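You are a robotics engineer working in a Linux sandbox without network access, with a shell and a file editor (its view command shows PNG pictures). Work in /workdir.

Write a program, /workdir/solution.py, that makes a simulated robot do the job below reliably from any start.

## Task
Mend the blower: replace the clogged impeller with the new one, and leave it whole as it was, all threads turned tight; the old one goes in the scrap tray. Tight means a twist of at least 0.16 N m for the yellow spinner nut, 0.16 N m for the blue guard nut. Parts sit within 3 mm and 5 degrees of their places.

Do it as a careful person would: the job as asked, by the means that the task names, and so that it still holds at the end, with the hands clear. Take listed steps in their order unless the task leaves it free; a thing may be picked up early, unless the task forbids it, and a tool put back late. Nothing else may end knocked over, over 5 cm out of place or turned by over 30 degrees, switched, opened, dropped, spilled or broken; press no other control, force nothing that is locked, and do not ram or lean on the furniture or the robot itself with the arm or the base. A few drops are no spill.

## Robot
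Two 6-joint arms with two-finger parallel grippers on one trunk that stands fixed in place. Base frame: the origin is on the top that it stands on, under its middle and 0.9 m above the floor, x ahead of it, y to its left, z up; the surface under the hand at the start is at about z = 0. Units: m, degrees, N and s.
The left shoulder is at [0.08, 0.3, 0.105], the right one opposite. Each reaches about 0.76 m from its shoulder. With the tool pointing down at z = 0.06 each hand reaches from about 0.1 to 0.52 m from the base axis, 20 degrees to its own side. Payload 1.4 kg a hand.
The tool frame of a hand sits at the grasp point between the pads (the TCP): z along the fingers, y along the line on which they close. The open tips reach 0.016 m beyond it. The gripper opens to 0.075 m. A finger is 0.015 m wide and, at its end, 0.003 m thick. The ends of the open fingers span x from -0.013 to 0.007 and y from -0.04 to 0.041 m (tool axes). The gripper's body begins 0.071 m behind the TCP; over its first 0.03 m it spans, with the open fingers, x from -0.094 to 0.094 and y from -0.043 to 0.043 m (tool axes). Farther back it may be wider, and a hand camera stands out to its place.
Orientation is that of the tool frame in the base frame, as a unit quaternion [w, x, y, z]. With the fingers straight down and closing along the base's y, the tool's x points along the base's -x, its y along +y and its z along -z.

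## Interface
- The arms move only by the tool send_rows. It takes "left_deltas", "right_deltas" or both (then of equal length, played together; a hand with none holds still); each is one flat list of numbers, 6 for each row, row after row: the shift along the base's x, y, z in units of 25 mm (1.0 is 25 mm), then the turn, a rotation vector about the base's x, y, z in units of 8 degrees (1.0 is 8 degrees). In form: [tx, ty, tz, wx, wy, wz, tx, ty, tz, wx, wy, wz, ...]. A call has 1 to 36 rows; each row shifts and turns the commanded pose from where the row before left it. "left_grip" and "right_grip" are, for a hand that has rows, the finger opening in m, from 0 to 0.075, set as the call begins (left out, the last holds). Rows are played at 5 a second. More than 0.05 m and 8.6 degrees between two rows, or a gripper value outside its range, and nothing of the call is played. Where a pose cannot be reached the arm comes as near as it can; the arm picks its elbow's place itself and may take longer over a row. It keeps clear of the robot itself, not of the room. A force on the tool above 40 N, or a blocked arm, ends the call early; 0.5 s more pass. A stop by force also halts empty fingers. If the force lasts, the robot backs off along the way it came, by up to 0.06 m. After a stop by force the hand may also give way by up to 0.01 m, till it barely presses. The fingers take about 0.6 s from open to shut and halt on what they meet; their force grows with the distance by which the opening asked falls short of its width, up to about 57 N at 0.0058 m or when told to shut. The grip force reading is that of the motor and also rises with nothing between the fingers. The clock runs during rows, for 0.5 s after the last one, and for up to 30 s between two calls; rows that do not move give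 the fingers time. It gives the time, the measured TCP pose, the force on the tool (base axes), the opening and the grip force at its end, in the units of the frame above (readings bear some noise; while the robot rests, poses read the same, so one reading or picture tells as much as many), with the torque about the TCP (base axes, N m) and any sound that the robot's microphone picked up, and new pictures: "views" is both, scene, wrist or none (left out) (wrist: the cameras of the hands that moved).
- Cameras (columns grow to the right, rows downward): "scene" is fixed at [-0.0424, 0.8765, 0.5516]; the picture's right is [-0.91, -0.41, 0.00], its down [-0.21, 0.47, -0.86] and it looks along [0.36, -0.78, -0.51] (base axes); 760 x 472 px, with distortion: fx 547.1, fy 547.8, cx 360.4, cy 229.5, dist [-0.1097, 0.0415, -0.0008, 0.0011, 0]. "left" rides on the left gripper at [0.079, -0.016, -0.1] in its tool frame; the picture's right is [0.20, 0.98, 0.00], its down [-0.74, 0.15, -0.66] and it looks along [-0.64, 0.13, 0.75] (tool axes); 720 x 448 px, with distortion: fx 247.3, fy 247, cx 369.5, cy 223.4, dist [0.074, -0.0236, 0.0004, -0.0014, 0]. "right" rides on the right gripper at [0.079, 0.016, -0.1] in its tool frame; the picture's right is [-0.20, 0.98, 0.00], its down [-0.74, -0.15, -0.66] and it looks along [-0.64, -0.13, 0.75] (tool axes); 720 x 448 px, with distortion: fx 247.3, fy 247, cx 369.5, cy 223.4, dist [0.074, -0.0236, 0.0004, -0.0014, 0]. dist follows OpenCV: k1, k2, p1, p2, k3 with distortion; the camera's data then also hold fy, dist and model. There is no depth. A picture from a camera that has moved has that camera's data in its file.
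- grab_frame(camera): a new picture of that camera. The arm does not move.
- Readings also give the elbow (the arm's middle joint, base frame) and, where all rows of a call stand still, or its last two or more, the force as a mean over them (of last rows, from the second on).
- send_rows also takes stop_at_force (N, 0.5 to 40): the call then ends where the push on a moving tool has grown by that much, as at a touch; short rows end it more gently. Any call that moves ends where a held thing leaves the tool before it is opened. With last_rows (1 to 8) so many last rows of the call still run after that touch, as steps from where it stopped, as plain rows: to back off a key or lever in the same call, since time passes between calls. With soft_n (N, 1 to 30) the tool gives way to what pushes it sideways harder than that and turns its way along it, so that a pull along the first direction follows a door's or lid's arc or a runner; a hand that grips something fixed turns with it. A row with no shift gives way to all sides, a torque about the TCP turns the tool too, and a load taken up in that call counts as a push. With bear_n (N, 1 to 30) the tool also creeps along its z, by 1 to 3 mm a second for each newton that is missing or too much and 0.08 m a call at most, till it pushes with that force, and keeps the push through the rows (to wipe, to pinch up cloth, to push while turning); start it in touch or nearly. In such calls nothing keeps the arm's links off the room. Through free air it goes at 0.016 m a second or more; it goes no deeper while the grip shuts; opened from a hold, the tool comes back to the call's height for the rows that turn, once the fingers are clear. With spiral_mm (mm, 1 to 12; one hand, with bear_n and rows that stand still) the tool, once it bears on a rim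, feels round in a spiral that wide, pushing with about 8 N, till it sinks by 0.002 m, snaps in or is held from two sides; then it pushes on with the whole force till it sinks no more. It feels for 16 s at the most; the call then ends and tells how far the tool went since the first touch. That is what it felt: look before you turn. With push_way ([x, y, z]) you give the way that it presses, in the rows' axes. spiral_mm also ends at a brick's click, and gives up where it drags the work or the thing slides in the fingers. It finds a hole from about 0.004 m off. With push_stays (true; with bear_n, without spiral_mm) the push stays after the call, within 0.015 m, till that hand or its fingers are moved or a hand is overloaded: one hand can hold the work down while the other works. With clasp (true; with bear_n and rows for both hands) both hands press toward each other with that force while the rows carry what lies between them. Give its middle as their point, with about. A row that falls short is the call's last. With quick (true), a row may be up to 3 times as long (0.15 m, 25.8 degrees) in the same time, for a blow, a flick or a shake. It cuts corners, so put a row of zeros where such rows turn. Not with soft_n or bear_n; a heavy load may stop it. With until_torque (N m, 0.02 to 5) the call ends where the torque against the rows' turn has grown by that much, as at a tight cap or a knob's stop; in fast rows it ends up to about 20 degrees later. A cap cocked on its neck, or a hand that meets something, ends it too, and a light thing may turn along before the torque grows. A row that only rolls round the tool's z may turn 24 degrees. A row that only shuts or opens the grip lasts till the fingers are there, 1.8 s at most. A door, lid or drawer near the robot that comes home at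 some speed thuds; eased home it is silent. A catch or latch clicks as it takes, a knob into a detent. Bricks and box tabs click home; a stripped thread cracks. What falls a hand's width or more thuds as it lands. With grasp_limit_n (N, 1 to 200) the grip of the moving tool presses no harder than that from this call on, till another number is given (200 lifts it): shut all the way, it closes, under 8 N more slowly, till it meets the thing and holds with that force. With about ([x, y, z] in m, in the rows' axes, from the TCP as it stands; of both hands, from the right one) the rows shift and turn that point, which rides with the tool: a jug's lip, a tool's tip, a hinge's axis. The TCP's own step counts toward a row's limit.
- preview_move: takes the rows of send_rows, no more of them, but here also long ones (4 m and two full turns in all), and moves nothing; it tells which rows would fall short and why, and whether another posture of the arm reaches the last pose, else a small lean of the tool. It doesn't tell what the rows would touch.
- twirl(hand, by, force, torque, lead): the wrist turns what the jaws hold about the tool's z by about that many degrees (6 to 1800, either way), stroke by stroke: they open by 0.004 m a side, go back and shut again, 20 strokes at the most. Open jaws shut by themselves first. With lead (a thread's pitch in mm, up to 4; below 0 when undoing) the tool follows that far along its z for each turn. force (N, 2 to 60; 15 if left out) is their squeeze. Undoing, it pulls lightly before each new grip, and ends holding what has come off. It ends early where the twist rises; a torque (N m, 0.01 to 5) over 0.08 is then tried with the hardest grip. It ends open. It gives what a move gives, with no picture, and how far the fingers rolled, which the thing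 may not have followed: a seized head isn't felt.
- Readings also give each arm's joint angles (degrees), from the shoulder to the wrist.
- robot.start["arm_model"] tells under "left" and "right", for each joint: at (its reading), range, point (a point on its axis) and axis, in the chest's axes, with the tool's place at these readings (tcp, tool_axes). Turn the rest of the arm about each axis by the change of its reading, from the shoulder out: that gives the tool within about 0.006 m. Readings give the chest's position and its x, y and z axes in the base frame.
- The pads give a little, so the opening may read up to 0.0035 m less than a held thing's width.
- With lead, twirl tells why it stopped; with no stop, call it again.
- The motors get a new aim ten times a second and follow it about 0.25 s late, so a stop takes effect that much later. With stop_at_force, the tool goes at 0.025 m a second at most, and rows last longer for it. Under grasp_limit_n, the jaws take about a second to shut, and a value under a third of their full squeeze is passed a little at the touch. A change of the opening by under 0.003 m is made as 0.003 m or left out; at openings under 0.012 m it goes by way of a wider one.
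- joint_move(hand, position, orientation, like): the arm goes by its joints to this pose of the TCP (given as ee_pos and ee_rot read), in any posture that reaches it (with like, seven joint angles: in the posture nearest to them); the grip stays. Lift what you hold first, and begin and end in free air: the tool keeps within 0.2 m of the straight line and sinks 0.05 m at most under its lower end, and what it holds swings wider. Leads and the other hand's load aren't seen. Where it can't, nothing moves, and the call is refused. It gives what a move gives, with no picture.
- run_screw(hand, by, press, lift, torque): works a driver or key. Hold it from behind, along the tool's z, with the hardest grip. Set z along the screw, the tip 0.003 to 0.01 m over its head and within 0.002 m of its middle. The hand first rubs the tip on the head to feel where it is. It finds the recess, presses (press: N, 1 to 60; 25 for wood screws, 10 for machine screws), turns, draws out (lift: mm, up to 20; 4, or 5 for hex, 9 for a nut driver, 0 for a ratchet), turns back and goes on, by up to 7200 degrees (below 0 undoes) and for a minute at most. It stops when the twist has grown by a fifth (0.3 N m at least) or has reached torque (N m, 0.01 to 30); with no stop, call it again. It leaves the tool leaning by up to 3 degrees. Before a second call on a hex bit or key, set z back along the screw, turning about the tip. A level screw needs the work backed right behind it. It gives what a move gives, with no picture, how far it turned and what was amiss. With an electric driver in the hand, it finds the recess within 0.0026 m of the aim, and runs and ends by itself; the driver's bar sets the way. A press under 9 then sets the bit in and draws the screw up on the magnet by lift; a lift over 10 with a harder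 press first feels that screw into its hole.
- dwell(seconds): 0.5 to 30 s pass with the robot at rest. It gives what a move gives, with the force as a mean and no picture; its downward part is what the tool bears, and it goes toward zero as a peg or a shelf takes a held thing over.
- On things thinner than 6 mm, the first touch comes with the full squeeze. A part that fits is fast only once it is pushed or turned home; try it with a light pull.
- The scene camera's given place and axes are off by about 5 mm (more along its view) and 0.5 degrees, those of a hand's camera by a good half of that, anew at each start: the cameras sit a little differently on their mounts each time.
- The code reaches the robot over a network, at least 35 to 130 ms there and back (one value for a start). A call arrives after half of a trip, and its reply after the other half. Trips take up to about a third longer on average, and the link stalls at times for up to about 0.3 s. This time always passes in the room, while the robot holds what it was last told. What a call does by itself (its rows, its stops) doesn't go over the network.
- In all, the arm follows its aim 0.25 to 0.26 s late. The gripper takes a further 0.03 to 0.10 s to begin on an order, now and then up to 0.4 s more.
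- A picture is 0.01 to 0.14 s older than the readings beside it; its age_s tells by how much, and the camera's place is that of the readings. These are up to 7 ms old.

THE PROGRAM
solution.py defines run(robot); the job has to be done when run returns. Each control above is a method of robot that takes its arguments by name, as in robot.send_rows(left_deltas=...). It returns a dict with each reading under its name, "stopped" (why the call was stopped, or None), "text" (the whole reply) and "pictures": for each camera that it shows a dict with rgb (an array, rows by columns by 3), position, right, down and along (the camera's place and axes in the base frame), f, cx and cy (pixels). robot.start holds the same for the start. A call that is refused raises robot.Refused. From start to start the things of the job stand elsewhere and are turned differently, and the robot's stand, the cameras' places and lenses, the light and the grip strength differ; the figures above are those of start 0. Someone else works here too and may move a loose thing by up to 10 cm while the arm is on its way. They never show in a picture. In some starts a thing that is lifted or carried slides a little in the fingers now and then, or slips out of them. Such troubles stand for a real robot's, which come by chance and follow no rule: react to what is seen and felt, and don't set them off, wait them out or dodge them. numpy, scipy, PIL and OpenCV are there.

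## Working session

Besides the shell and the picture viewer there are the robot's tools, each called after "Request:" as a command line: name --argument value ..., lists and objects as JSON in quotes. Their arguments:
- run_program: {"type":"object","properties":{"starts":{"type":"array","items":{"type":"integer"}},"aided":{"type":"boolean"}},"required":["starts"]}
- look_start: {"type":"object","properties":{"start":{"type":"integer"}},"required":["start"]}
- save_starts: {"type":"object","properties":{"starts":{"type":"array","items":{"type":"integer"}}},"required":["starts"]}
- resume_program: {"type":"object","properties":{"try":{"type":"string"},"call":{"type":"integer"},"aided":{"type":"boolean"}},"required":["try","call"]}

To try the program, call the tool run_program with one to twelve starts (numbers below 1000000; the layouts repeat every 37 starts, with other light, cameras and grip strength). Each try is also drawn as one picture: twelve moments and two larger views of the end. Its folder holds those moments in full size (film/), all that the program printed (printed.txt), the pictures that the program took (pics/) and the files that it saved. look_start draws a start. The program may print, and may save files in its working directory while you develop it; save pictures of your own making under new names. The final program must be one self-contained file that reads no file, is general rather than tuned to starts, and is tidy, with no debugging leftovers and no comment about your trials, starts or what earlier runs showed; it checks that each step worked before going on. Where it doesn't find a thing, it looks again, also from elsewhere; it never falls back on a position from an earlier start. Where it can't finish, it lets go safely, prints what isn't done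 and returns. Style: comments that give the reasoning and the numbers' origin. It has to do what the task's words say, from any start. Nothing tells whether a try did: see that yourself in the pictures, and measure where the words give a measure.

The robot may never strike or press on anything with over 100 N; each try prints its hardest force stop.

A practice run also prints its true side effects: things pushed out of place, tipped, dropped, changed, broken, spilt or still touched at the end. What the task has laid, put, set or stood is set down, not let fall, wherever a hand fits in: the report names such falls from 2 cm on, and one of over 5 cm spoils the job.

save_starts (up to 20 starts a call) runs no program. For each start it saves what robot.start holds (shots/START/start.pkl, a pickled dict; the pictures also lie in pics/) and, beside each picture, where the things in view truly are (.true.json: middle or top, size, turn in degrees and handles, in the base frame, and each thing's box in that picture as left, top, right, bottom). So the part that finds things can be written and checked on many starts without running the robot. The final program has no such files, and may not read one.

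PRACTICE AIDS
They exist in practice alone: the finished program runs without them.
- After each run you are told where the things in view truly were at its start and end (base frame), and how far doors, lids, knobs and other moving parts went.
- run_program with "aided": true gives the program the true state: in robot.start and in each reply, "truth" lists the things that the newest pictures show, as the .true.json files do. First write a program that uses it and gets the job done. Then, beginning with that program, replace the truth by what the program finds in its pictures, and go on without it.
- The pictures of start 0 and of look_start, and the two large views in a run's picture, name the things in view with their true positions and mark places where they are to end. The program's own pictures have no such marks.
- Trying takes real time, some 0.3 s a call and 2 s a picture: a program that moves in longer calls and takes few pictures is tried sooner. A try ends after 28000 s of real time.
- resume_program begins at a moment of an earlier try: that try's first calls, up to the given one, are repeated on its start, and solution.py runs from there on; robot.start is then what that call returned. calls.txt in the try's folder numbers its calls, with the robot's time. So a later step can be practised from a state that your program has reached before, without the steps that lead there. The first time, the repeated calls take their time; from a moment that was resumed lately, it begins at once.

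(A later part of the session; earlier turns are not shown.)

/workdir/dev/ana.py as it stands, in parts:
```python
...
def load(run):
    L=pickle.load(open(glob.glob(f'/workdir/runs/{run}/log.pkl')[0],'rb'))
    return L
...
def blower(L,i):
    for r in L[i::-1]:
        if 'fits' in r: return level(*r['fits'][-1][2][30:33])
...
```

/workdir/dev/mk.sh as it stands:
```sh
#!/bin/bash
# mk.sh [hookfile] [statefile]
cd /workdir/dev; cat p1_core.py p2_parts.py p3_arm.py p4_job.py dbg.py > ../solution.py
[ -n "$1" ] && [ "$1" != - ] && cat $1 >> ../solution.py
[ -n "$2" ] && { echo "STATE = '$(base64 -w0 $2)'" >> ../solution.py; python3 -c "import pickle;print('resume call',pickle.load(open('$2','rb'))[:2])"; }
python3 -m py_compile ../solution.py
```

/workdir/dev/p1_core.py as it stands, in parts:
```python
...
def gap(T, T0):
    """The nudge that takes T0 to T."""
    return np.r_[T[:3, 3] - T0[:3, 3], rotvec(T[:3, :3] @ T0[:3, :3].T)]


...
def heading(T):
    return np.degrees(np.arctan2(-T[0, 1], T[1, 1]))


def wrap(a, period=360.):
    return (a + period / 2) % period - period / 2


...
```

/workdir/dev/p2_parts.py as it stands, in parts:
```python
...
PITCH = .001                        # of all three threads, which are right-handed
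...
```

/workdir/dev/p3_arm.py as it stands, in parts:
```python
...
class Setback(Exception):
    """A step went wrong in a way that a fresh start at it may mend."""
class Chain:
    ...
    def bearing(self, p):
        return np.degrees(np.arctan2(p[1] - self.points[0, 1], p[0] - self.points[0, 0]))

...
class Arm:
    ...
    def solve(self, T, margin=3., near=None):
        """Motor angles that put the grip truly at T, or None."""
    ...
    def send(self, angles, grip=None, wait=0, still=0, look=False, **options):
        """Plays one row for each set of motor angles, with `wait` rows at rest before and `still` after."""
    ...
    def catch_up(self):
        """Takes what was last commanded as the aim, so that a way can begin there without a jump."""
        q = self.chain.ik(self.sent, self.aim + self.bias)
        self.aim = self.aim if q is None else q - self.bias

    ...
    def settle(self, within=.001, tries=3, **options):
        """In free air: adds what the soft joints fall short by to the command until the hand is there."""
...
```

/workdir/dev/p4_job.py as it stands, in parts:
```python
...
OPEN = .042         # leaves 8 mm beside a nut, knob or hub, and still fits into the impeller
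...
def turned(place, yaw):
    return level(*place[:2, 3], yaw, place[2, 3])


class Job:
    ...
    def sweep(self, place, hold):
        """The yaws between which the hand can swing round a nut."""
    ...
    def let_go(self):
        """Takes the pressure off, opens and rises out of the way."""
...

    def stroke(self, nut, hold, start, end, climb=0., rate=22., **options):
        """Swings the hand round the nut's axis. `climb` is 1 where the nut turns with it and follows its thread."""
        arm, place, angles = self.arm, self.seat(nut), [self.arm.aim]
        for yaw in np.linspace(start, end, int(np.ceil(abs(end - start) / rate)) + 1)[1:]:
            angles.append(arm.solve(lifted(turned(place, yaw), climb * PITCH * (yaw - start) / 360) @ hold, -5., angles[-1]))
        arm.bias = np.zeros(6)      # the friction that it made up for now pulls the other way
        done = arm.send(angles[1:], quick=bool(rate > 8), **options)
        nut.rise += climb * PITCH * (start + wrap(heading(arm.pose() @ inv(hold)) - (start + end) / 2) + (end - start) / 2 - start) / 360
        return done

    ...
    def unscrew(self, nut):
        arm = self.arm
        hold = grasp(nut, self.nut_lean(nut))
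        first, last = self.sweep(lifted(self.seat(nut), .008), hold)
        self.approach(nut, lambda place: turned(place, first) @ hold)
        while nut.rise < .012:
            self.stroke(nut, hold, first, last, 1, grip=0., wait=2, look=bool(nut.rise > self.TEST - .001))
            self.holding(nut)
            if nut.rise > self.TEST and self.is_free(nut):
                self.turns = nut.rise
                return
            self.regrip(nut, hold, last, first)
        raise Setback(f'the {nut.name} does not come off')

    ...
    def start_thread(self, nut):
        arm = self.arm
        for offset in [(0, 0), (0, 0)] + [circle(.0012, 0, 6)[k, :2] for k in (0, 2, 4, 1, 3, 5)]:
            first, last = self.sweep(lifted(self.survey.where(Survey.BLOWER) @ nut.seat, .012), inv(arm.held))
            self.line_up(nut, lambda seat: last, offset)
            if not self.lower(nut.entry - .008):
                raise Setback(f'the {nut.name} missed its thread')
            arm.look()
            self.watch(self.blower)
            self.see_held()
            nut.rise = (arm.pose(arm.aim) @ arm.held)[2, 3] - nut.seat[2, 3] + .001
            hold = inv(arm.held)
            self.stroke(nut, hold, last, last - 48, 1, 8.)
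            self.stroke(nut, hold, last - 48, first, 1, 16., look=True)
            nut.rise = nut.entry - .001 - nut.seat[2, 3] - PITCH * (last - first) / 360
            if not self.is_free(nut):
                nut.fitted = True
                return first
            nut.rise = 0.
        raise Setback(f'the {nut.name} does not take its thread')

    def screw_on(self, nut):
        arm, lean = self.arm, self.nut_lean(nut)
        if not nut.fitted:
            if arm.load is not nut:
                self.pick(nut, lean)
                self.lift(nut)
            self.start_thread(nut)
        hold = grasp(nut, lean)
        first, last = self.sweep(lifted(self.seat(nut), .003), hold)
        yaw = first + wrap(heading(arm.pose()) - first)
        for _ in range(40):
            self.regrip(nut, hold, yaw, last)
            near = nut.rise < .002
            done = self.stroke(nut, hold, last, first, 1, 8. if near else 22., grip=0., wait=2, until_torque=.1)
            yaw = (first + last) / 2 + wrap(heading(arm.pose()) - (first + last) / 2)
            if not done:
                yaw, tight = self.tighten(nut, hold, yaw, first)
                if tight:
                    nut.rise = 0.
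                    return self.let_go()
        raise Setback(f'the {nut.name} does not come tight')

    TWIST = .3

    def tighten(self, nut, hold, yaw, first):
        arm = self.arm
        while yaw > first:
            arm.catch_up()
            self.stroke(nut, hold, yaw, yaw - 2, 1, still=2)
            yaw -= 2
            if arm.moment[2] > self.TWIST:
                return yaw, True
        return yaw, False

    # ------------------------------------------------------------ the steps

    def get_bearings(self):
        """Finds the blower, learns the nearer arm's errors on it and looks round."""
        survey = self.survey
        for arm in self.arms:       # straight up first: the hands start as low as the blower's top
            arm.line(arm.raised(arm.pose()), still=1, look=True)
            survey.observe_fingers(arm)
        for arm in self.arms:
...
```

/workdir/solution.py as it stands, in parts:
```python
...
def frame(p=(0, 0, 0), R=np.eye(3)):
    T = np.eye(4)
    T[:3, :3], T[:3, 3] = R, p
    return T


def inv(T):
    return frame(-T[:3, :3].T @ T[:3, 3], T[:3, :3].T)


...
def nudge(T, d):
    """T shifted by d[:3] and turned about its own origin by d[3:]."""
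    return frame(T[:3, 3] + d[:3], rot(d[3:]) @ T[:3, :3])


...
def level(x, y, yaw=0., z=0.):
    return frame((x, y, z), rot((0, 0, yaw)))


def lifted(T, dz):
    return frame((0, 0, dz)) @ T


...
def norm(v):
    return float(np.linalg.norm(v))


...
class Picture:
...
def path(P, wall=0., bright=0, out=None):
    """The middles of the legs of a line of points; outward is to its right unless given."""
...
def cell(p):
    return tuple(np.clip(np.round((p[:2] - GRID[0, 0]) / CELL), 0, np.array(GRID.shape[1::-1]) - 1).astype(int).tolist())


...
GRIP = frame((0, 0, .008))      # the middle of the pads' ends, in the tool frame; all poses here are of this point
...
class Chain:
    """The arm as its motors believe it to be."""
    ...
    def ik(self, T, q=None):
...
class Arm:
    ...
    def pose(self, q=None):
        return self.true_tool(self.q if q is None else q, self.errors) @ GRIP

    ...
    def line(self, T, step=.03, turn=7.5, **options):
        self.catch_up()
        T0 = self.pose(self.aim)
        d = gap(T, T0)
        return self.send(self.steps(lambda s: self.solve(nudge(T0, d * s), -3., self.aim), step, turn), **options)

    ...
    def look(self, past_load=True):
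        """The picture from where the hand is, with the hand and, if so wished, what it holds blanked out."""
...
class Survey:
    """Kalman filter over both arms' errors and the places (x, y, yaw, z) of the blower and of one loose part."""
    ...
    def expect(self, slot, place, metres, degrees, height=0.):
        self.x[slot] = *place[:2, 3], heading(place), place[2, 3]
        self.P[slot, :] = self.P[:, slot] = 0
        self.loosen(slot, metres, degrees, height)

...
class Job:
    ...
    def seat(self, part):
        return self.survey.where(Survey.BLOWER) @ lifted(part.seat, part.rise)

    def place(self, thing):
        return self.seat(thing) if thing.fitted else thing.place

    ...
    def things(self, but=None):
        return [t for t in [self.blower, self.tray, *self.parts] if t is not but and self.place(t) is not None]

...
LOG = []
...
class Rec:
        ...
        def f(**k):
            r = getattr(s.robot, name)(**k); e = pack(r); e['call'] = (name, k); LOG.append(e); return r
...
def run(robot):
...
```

```bash
cd /workdir/dev; cat > fake.py <<'E'
# dry run against a kinematic stand-in with stubbed vision, to catch plain errors and planning failures
import sys,pickle,numpy as np,importlib.util,os,time,cv2,traceback
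sys.path.insert(0,'/workdir/dev'); from lay import things
os.makedirs('/tmp/fk',exist_ok=True); os.chdir('/tmp/fk')
sp=importlib.util.spec_from_file_location('s','/workdir/solution.py'); m=importlib.util.module_from_spec(sp); sys.modules['s']=m; sp.loader.exec_module(m)
J={}
class Fake:
    class Refused(Exception): pass
    def __init__(s,n):
        s.start=pickle.load(open(f'/workdir/shots/{n}/start.pkl','rb'))
        for p in s.start['pictures'].values(): p['rgb']=p['rgb'][:8,:8].copy()
        s.r=dict(s.start); s.T={}; s.C={}; s.M={}; s.t=0; s.q={}; s.pics=0; s.low=1
        for h in('left','right'):
            s.T[h]=m.frame(s.r[h+'_ee_pos'],m.Rotation.from_quat(np.roll(s.r[h+'_ee_rot'],-1)).as_matrix()); s.C[h]=m.Chain(s.r['arm_model'][h],np.array(s.r['chest position'])); s.M[h]=m.inv(s.T[h])@m.Picture(s.r['pictures'][h]).T; s.q[h]=s.C[h].ik(s.T[h])
    def send_rows(s,**k):
        r=dict(s.r); r['pictures']={}; r['stopped']=None; r['text']=''; job=J['job']
        for h in('left','right'):
            if h+'_deltas' not in k: continue
            R=np.reshape(k[h+'_deltas'],(-1,6))*([.025]*3+[8]*3); assert 1<=len(R)<=36; s.t+=len(R)*.2+.6; f=3 if k.get('quick') else 1
            for d in R:
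                assert m.norm(d[:3])<.05*f and m.norm(d[3:])<8.6*f,d
                s.T[h]=m.nudge(s.T[h],d)
            T=s.T[h].copy(); a=job.arm; r[h+'_wrist_force']=[0,0,0]; r[h+'_moment']=[0,0,0]
            if h+'_grip' in k: r[h+'_gripper_width']=max(k[h+'_grip'],.024)
            if a.load and a.side==h and not a.load.fitted and 'lower' in [f.name for f in traceback.extract_stack()]:
                P=T@m.GRIP@a.held; on=m.norm(P[:2,3]-job.blower.place[:2,3])<.11
                z=(a.load.entry-.001 if a.load.model is m.NUT else a.load.seat[2,3]) if on else 0
                pen=max(0,z-P[2,3]); T[2,3]+=pen; r[h+'_wrist_force']=[0,0,pen*2500]
            nut=[p for p in job.parts if p.fitted and p.rise<0]
            if nut:
                r[h+'_moment']=[0,0,.4]
                if 'until_torque' in k: r['stopped']='torque'; s.T[h]=T
            q=s.q[h]=s.C[h].ik(T,s.q[h]) if s.C[h].ik(T,s.q[h]) is not None else s.C[h].ik(T); r[h+'_ee_pos']=T[:3,3].tolist(); r[h+'_ee_rot']=np.roll(m.Rotation.from_matrix(T[:3,:3]).as_quat(),1).tolist(); r[h+'_joint angles']=np.insert(q,2,0).tolist()
            if 'views' in k: s.pics+=1; c=T@s.M[h]; r['pictures'][h]={**s.start['pictures'][h],'position':c[:3,3],'right':c[:3,0],'down':c[:3,1],'along':c[:3,2]}
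        r['clock']=s.t; s.r=r; return r
def go(n):
    TT=things(n); tt={t['name']:t for t in TT if 'centre' in t}; lv=lambda n:m.level(*tt[n]['centre'][:2],tt[n]['yaw'])
    G=m.GRID; bare=((G[...,0]>-.075)&(np.abs(G[...,1])<.69)&(G[...,0]<.54)).astype(np.uint8)
    for t in TT:
        if 'corners' in t: cv2.fillPoly(bare,[np.array([m.cell(np.array(c)) for c in t['corners']])],0)
    for y in(.3,-.3): cv2.rectangle(bare,m.cell(np.array([.02,y-.105])),m.cell(np.array([.1,y+.105])),0,-1)
    cv2.rectangle(bare,m.cell(np.array([-.1,-.2])),m.cell(np.array([.08,.2])),0,-1)
    m.bare_counter=lambda *a:(bare>0,bare>=0)
    init=m.Job.__init__
    def i2(s,r): init(s,r); J['job']=s
    m.Job.__init__=i2
    def spot(s,t,z=0): return lv({'blower':'grey inlet guard'}.get(t.name,t.name)),1
    def watch(s,t,**k):
        s.arm.look(); t=s.blower if t.fitted else t
        if t.place is None: t.place=spot(s,t)[0]
        if t is s.blower: s.survey.expect(s.survey.BLOWER,t.place,0,0)
        return True
    m.Job.spot=spot; m.Job.watch=watch; m.Job.see_held=lambda s:s.arm.look(); m.Survey.observe=lambda *a:np.eye(4); m.Survey.observe_fingers=lambda *a:True
    def is_free(s,nut): s.arm.line(m.lifted(s.arm.pose(),.004),still=1,look=True); s.arm.line(m.lifted(s.arm.pose(),-.004)); return nut.fitted and nut.rise>.0059
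    m.Job.is_free=is_free
    m.LOG.clear(); t=time.time(); f=Fake(n); m.NOTES=open(f'notes{n}.txt','w'); print(n,end=' '); m.run(f); j=J['job']; m.Job.__init__=init
    print('   cpu %.0f sim %.0f calls %d pics %d'%(time.time()-t,f.t,len(m.LOG),f.pics),'spots',[np.round(p.place[:2,3],2).tolist() for p in j.parts[:4] if p.place is not None],flush=True)
for n in sys.argv[1:]: go(int(n))
E
python3 fake.py 0 4
```

```text
0 step 8 *(self.chain.limits + [.7, -.7]).T))
                              ~~^~~~~~~~~~~
TypeError: unsupported operand type(s) for +: 'NoneType' and 'float'

   cpu 4 sim 550 calls 290 pics 120 spots [[0.36, 0.28], [0.14, 0.02], [0.18, 0.58], [0.41, 0.23]]
4 step 8 *(self.chain.limits + [.7, -.7]).T))
                              ~~^~~~~~~~~~~
TypeError: unsupported operand type(s) for +: 'NoneType' and 'float'

   cpu 4 sim 548 calls 283 pics 114 spots [[0.14, 0.0], [0.2, 0.04], [0.04, -0.59], [0.43, -0.23]]
```

```bash
cd /workdir/dev; python3 - <<'E'
s=open('p4_job.py').read()
i=s.index('    def stroke(self'); j=s.index('    def is_free(')
s=s[:i]+'''    def yaw(self, T, hold):
        """The yaw of a hand pose on the scale of sweep()."""
        ahead = self.arm.chain.bearing(T[:3, 3]) - heading(hold)
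        return ahead + wrap(heading(T @ inv(hold)) - ahead)

    def stroke(self, nut, hold, end, shut=True, rate=22., **options):
        """Swings the hand round the nut's axis to the yaw `end`; a shut hand follows the thread's pitch."""
        arm, place, climb = self.arm, self.seat(nut), shut * PITCH / 360
        start, angles = self.yaw(arm.sent, hold), [arm.aim]
        start += self.yaw(arm.pose(), hold) - self.yaw(arm.tcp, hold)
        for yaw in np.linspace(start, end, int(np.ceil(abs(end - start) / rate)) + 1)[1:]:
            angles.append(arm.solve(lifted(turned(place, yaw), climb * (yaw - start)) @ hold, -8., angles[-1]))
        arm.bias = np.zeros(6)      # the friction that it made up for now pulls the other way
        done = arm.send(angles[1:], grip=0. if shut else OPEN, quick=bool(rate > 7), **options)
        nut.rise += climb * (self.yaw(arm.pose(), hold) - start)
        return done

    def regrip(self, nut, hold, end):
        """Opens, swings back and centres on the nut again."""
        arm = self.arm
        arm.load = None
        self.stroke(nut, hold, end, shut=False, wait=2, look=True)
        self.watch(self.blower)
        T = turned(self.seat(nut), end) @ hold
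        if norm(gap(T, arm.pose())[:3]) > .0012:
            arm.aim = arm.solve(T, -8., arm.aim)
            arm.settle(.0012, 2)

'''+s[j:]
s=s.replace('''        start, angles = self.yaw(arm.sent, hold), [arm.aim]
        start += self.yaw(arm.pose(), hold) - self.yaw(arm.tcp, hold)
''','''        arm.bias = np.zeros(6)      # the friction that it made up for now pulls the other way
        arm.catch_up()
        start, angles = self.yaw(arm.pose(arm.aim), hold), [arm.aim]
''').replace('''        arm.bias = np.zeros(6)      # the friction that it made up for now pulls the other way
        done =''','''        done =''')
s=s.replace("self.stroke(nut, hold, first, last, 1, grip=0., wait=2,","self.stroke(nut, hold, last, wait=2,").replace("self.regrip(nut, hold, last, first)","self.regrip(nut, hold, first)")
s=s.replace('''            self.stroke(nut, hold, last, last - 48, 1, 8.)
            self.stroke(nut, hold, last - 48, first, 1, 16., look=True)
''','''            self.stroke(nut, hold, last - 42, rate=7.)
            self.stroke(nut, hold, first, rate=15., look=True)
''').replace("                return first\n","                return\n")
i=s.index("        yaw = first + wrap(heading(arm.pose()) - first)"); j=s.index("    # ------------------------------------------------------------ the steps")
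s=s[:i]+'''        for _ in range(40):
            self.regrip(nut, hold, last)
            if not self.stroke(nut, hold, first, rate=7. if nut.rise < .002 else 22., wait=2, until_torque=.1) and self.tighten(nut, hold, first):
                nut.rise = 0.
                return self.let_go()
        raise Setback(f'the {nut.name} does not come tight')

    TWIST = .3

    def tighten(self, nut, hold, first):
        arm = self.arm
        for yaw in np.arange(self.yaw(arm.pose(), hold) - 2, first, -2):
            self.stroke(nut, hold, yaw, rate=7., still=2)
            if arm.moment[2] > self.TWIST:
                return True
        return False

'''+s[j:]
open('p4_job.py','w').write(s)
E
./mk.sh; (python3 fake.py $(seq 0 2 36) > /tmp/a.txt & python3 fake.py $(seq 1 2 36) > /tmp/b.txt; wait); cat /tmp/a.txt /tmp/b.txt | paste - - | cut -c1-220
```

```text
0 step 8 *(self.chain.limits + [.7, -.7]).T))	                              ~~^~~~~~~~~~~
TypeError: unsupported operand type(s) for +: 'NoneType' and 'float'	
   cpu 4 sim 556 calls 293 pics 120 spots [[0.36, 0.28], [0.14, 0.02], [0.18, 0.58], [0.41, 0.23]]	2 step 8 *(self.chain.limits + [.7, -.7]).T))
                              ~~^~~~~~~~~~~	TypeError: unsupported operand type(s) for +: 'NoneType' and 'float'
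	   cpu 4 sim 559 calls 290 pics 117 spots [[0.15, -0.02], [0.42, -0.28], [0.04, -0.59], [0.25, 0.04]]
4 step 8 *(self.chain.limits + [.7, -.7]).T))	                              ~~^~~~~~~~~~~
TypeError: unsupported operand type(s) for +: 'NoneType' and 'float'	
   cpu 4 sim 554 calls 286 pics 114 spots [[0.14, 0.0], [0.2, 0.04], [0.04, -0.59], [0.43, -0.23]]	6 step 8 *(self.chain.limits + [.7, -.7]).T))
                              ~~^~~~~~~~~~~	TypeError: unsupported operand type(s) for +: 'NoneType' and 'float'
	   cpu 4 sim 551 calls 286 pics 114 spots [[0.14, -0.01], [0.2, 0.04], [0.04, -0.59], [0.45, -0.23]]
8 step 8 *(self.chain.limits + [.7, -.7]).T))	                              ~~^~~~~~~~~~~
TypeError: unsupported operand type(s) for +: 'NoneType' and 'float'	
   cpu 5 sim 564 calls 298 pics 122 spots [[0.16, 0.07], [0.36, -0.05], [0.41, -0.18], [0.23, 0.07]]	10 step 8 *(self.chain.limits + [.7, -.7]).T))
                              ~~^~~~~~~~~~~	TypeError: unsupported operand type(s) for +: 'NoneType' and 'float'
	   cpu 4 sim 552 calls 288 pics 116 spots [[0.19, -0.03], [0.16, -0.1], [0.04, -0.59], [0.14, 0.01]]
12 step 8 *(self.chain.limits + [.7, -.7]).T))	                              ~~^~~~~~~~~~~
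TypeError: unsupported operand type(s) for +: 'NoneType' and 'float'	
   cpu 4 sim 552 calls 295 pics 121 spots [[0.14, -0.01], [0.41, 0.2], [0.18, 0.58], [0.27, 0.29]]	14 step 8 *(self.chain.limits + [.7, -.7]).T))
                              ~~^~~~~~~~~~~	TypeError: unsupported operand type(s) for +: 'NoneType' and 'float'
	   cpu 5 sim 563 calls 299 pics 124 spots [[0.3, 0.32], [0.14, -0.06], [0.43, 0.25], [0.4, 0.09]]
16 step 10 e "/workdir/solution.py", line 1153, in screw_on	    raise Setback(f'the {nut.name} does not come tight')
s.Setback: the blue nut does not come tight	
   cpu 7 sim 994 calls 431 pics 174 spots [[0.37, -0.05], [0.33, 0.02], [0.43, -0.18], [0.26, 0.06]]	18 step 8 *(self.chain.limits + [.7, -.7]).T))
                              ~~^~~~~~~~~~~	TypeError: unsupported operand type(s) for +: 'NoneType' and 'float'
	   cpu 4 sim 546 calls 287 pics 116 spots [[0.38, 0.35], [0.17, 0.07], [0.02, 0.59], [0.43, 0.31]]
20 step 8 *(self.chain.limits + [.7, -.7]).T))	                              ~~^~~~~~~~~~~
TypeError: unsupported operand type(s) for +: 'NoneType' and 'float'	
   cpu 4 sim 572 calls 292 pics 117 spots [[0.19, -0.14], [0.3, 0.04], [0.17, -0.01], [0.09, -0.59]]	22 step 8 *(self.chain.limits + [.7, -.7]).T))
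                              ~~^~~~~~~~~~~	TypeError: unsupported operand type(s) for +: 'NoneType' and 'float'
	   cpu 4 sim 545 calls 284 pics 113 spots [[0.19, -0.05], [0.26, -0.01], [0.05, -0.59], [0.15, -0.12]]
24 step 8 *(self.chain.limits + [.7, -.7]).T))	                              ~~^~~~~~~~~~~
TypeError: unsupported operand type(s) for +: 'NoneType' and 'float'	
   cpu 5 sim 562 calls 295 pics 120 spots [[0.35, -0.05], [0.32, 0.03], [0.4, -0.18], [0.24, 0.08]]	26 step 8 *(self.chain.limits + [.7, -.7]).T))
                              ~~^~~~~~~~~~~	TypeError: unsupported operand type(s) for +: 'NoneType' and 'float'
	   cpu 4 sim 556 calls 288 pics 116 spots [[0.14, -0.01], [0.4, -0.23], [0.04, -0.59], [0.14, -0.08]]
28 step 8 *(self.chain.limits + [.7, -.7]).T))	                              ~~^~~~~~~~~~~
TypeError: unsupported operand type(s) for +: 'NoneType' and 'float'	
   cpu 4 sim 545 calls 278 pics 109 spots [[0.15, -0.02], [0.21, 0.03], [0.1, -0.59], [0.44, -0.23]]	30 step 6   File "/workdir/solution.py", line 535, in steps
    raise Setback('a pose on the way is out of reach')	s.Setback: a pose on the way is out of reach
	   cpu 3 sim 402 calls 207 pics 91 spots [[0.14, 0.03], [0.4, -0.23], [0.1, -0.59], [0.44, -0.16]]
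32 step 8 *(self.chain.limits + [.7, -.7]).T))	                              ~~^~~~~~~~~~~
TypeError: unsupported operand type(s) for +: 'NoneType' and 'float'	
   cpu 4 sim 546 calls 287 pics 116 spots [[0.14, 0.01], [0.36, 0.27], [0.22, 0.56], [0.41, 0.23]]	34 step 6   File "/workdir/solution.py", line 535, in steps
    raise Setback('a pose on the way is out of reach')	s.Setback: a pose on the way is out of reach
	   cpu 3 sim 409 calls 217 pics 97 spots [[0.17, 0.02], [0.24, 0.01], [0.41, -0.18], [0.31, -0.04]]
36 step 8 *(self.chain.limits + [.7, -.7]).T))	                              ~~^~~~~~~~~~~
TypeError: unsupported operand type(s) for +: 'NoneType' and 'float'	
   cpu 5 sim 569 calls 294 pics 120 spots [[0.14, -0.01], [0.36, -0.28], [0.04, -0.59], [0.41, -0.23]]	1 step 8 *(self.chain.limits + [.7, -.7]).T))
                              ~~^~~~~~~~~~~	TypeError: unsupported operand type(s) for +: 'NoneType' and 'float'
	   cpu 5 sim 553 calls 297 pics 123 spots [[0.32, 0.34], [0.13, -0.04], [0.43, 0.24], [0.27, 0.3]]
3 step 8 *(self.chain.limits + [.7, -.7]).T))	                              ~~^~~~~~~~~~~
TypeError: unsupported operand type(s) for +: 'NoneType' and 'float'	
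   cpu 4 sim 546 calls 287 pics 116 spots [[0.19, 0.03], [0.33, 0.32], [0.22, 0.56], [0.13, -0.02]]	5 step 8 *(self.chain.limits + [.7, -.7]).T))
                              ~~^~~~~~~~~~~	TypeError: unsupported operand type(s) for +: 'NoneType' and 'float'
	   cpu 5 sim 569 calls 295 pics 120 spots [[0.39, -0.22], [0.16, 0.06], [0.1, -0.59], [0.41, -0.15]]
7 step 8 *(self.chain.limits + [.7, -.7]).T))	                              ~~^~~~~~~~~~~
TypeError: unsupported operand type(s) for +: 'NoneType' and 'float'	
   cpu 4 sim 553 calls 297 pics 123 spots [[0.14, -0.0], [0.37, 0.25], [0.26, 0.52], [0.31, 0.3]]	9 step 10 e "/workdir/solution.py", line 1153, in screw_on
    raise Setback(f'the {nut.name} does not come tight')	s.Setback: the blue nut does not come tight
	   cpu 5 sim 922 calls 439 pics 182 spots [[0.32, 0.32], [0.27, 0.52], [0.18, 0.06], [0.26, 0.28]]
11 step 8 *(self.chain.limits + [.7, -.7]).T))	                              ~~^~~~~~~~~~~
TypeError: unsupported operand type(s) for +: 'NoneType' and 'float'	
   cpu 4 sim 557 calls 292 pics 118 spots [[0.17, -0.02], [0.15, -0.09], [0.04, -0.59], [0.22, 0.04]]	13 step 8 *(self.chain.limits + [.7, -.7]).T))
                              ~~^~~~~~~~~~~	TypeError: unsupported operand type(s) for +: 'NoneType' and 'float'
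	   cpu 5 sim 539 calls 278 pics 109 spots [[0.38, 0.11], [0.13, -0.07], [0.38, 0.26], [0.37, 0.04]]
15 step 8 *(self.chain.limits + [.7, -.7]).T))	                              ~~^~~~~~~~~~~
TypeError: unsupported operand type(s) for +: 'NoneType' and 'float'	
   cpu 5 sim 549 calls 288 pics 116 spots [[0.41, -0.28], [0.41, -0.19], [0.04, -0.59], [0.41, -0.12]]	17 step 8 *(self.chain.limits + [.7, -.7]).T))
                              ~~^~~~~~~~~~~	TypeError: unsupported operand type(s) for +: 'NoneType' and 'float'
	   cpu 5 sim 570 calls 294 pics 120 spots [[0.39, -0.22], [0.42, -0.15], [0.04, -0.59], [0.13, 0.03]]
19 step 8 *(self.chain.limits + [.7, -.7]).T))	                              ~~^~~~~~~~~~~
TypeError: unsupported operand type(s) for +: 'NoneType' and 'float'	
   cpu 5 sim 553 calls 289 pics 115 spots [[0.3, -0.23], [0.39, -0.05], [0.44, -0.18], [0.25, 0.09]]	21 step 8 *(self.chain.limits + [.7, -.7]).T))
                              ~~^~~~~~~~~~~	TypeError: unsupported operand type(s) for +: 'NoneType' and 'float'
	   cpu 4 sim 547 calls 282 pics 112 spots [[0.18, -0.03], [0.23, 0.02], [0.04, -0.59], [0.13, 0.03]]
23 step 8 *(self.chain.limits + [.7, -.7]).T))	                              ~~^~~~~~~~~~~
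TypeError: unsupported operand type(s) for +: 'NoneType' and 'float'	
   cpu 4 sim 573 calls 300 pics 122 spots [[0.22, -0.17], [0.25, -0.23], [0.18, -0.03], [0.14, -0.59]]	25 step 8 *(self.chain.limits + [.7, -.7]).T))
                              ~~^~~~~~~~~~~	TypeError: unsupported operand type(s) for +: 'NoneType' and 'float'
	   cpu 5 sim 543 calls 285 pics 114 spots [[0.13, -0.05], [0.3, 0.3], [0.43, 0.22], [0.42, 0.07]]
27 step 10 e "/workdir/solution.py", line 1153, in screw_on	    raise Setback(f'the {nut.name} does not come tight')
s.Setback: the blue nut does not come tight	
   cpu 6 sim 921 calls 439 pics 182 spots [[0.36, 0.3], [0.29, 0.27], [0.18, 0.05], [0.43, 0.29]]	29 step 8 *(self.chain.limits + [.7, -.7]).T))
                              ~~^~~~~~~~~~~	TypeError: unsupported operand type(s) for +: 'NoneType' and 'float'
	   cpu 4 sim 560 calls 290 pics 117 spots [[0.14, 0.03], [0.41, -0.22], [0.04, -0.59], [0.2, 0.06]]
31 step 8 *(self.chain.limits + [.7, -.7]).T))	                              ~~^~~~~~~~~~~
TypeError: unsupported operand type(s) for +: 'NoneType' and 'float'	
   cpu 4 sim 547 calls 301 pics 125 spots [[0.33, 0.32], [0.27, 0.27], [0.19, 0.07], [0.29, 0.37]]	33 step 8 *(self.chain.limits + [.7, -.7]).T))
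                              ~~^~~~~~~~~~~	TypeError: unsupported operand type(s) for +: 'NoneType' and 'float'
	   cpu 4 sim 549 calls 280 pics 110 spots [[0.14, 0.01], [0.21, 0.04], [0.04, -0.59], [0.42, -0.22]]
35 step 8 *(self.chain.limits + [.7, -.7]).T))	                              ~~^~~~~~~~~~~
TypeError: unsupported operand type(s) for +: 'NoneType' and 'float'	
   cpu 4 sim 552 calls 291 pics 119 spots [[0.15, 0.02], [0.36, 0.29], [0.14, 0.59], [0.41, 0.24]]	
```

```bash
cd /workdir; ls; ls dev; wc -l dev/p*.py dev/dbg.py dev/fake.py; cat dev/mk.sh
```

```text
__pycache__
dev
pics
runs
shots
solution.py
start0
ana.py
base.py
c.jpg
crop.py
dbg.py
e5.py
fake.py
fit.py
kin.py
lay.py
lm.py
m.jpg
m.png
m2.jpg
mk.sh
mont.py
old
ortho.py
p1_core.py
p2_parts.py
p3_arm.py
p4_job.py
poses.pkl
scenes0.jpg
scenes20.jpg
t.py
t2.py
t3.py
t4.py
t5.py
t6.py
tab.py
vis.py
  222 dev/p1_core.py
  152 dev/p2_parts.py
  300 dev/p3_arm.py
  616 dev/p4_job.py
   99 dev/dbg.py
   58 dev/fake.py
 1447 total
#!/bin/bash
# mk.sh [hookfile] [statefile]
cd /workdir/dev; cat p1_core.py p2_parts.py p3_arm.py p4_job.py dbg.py > ../solution.py
[ -n "$1" ] && [ "$1" != - ] && cat $1 >> ../solution.py
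[ -n "$2" ] && { echo "STATE = '$(base64 -w0 $2)'" >> ../solution.py; python3 -c "import pickle;print('resume call',pickle.load(open('$2','rb'))[:2])"; }
python3 -m py_compile ../solution.py
```

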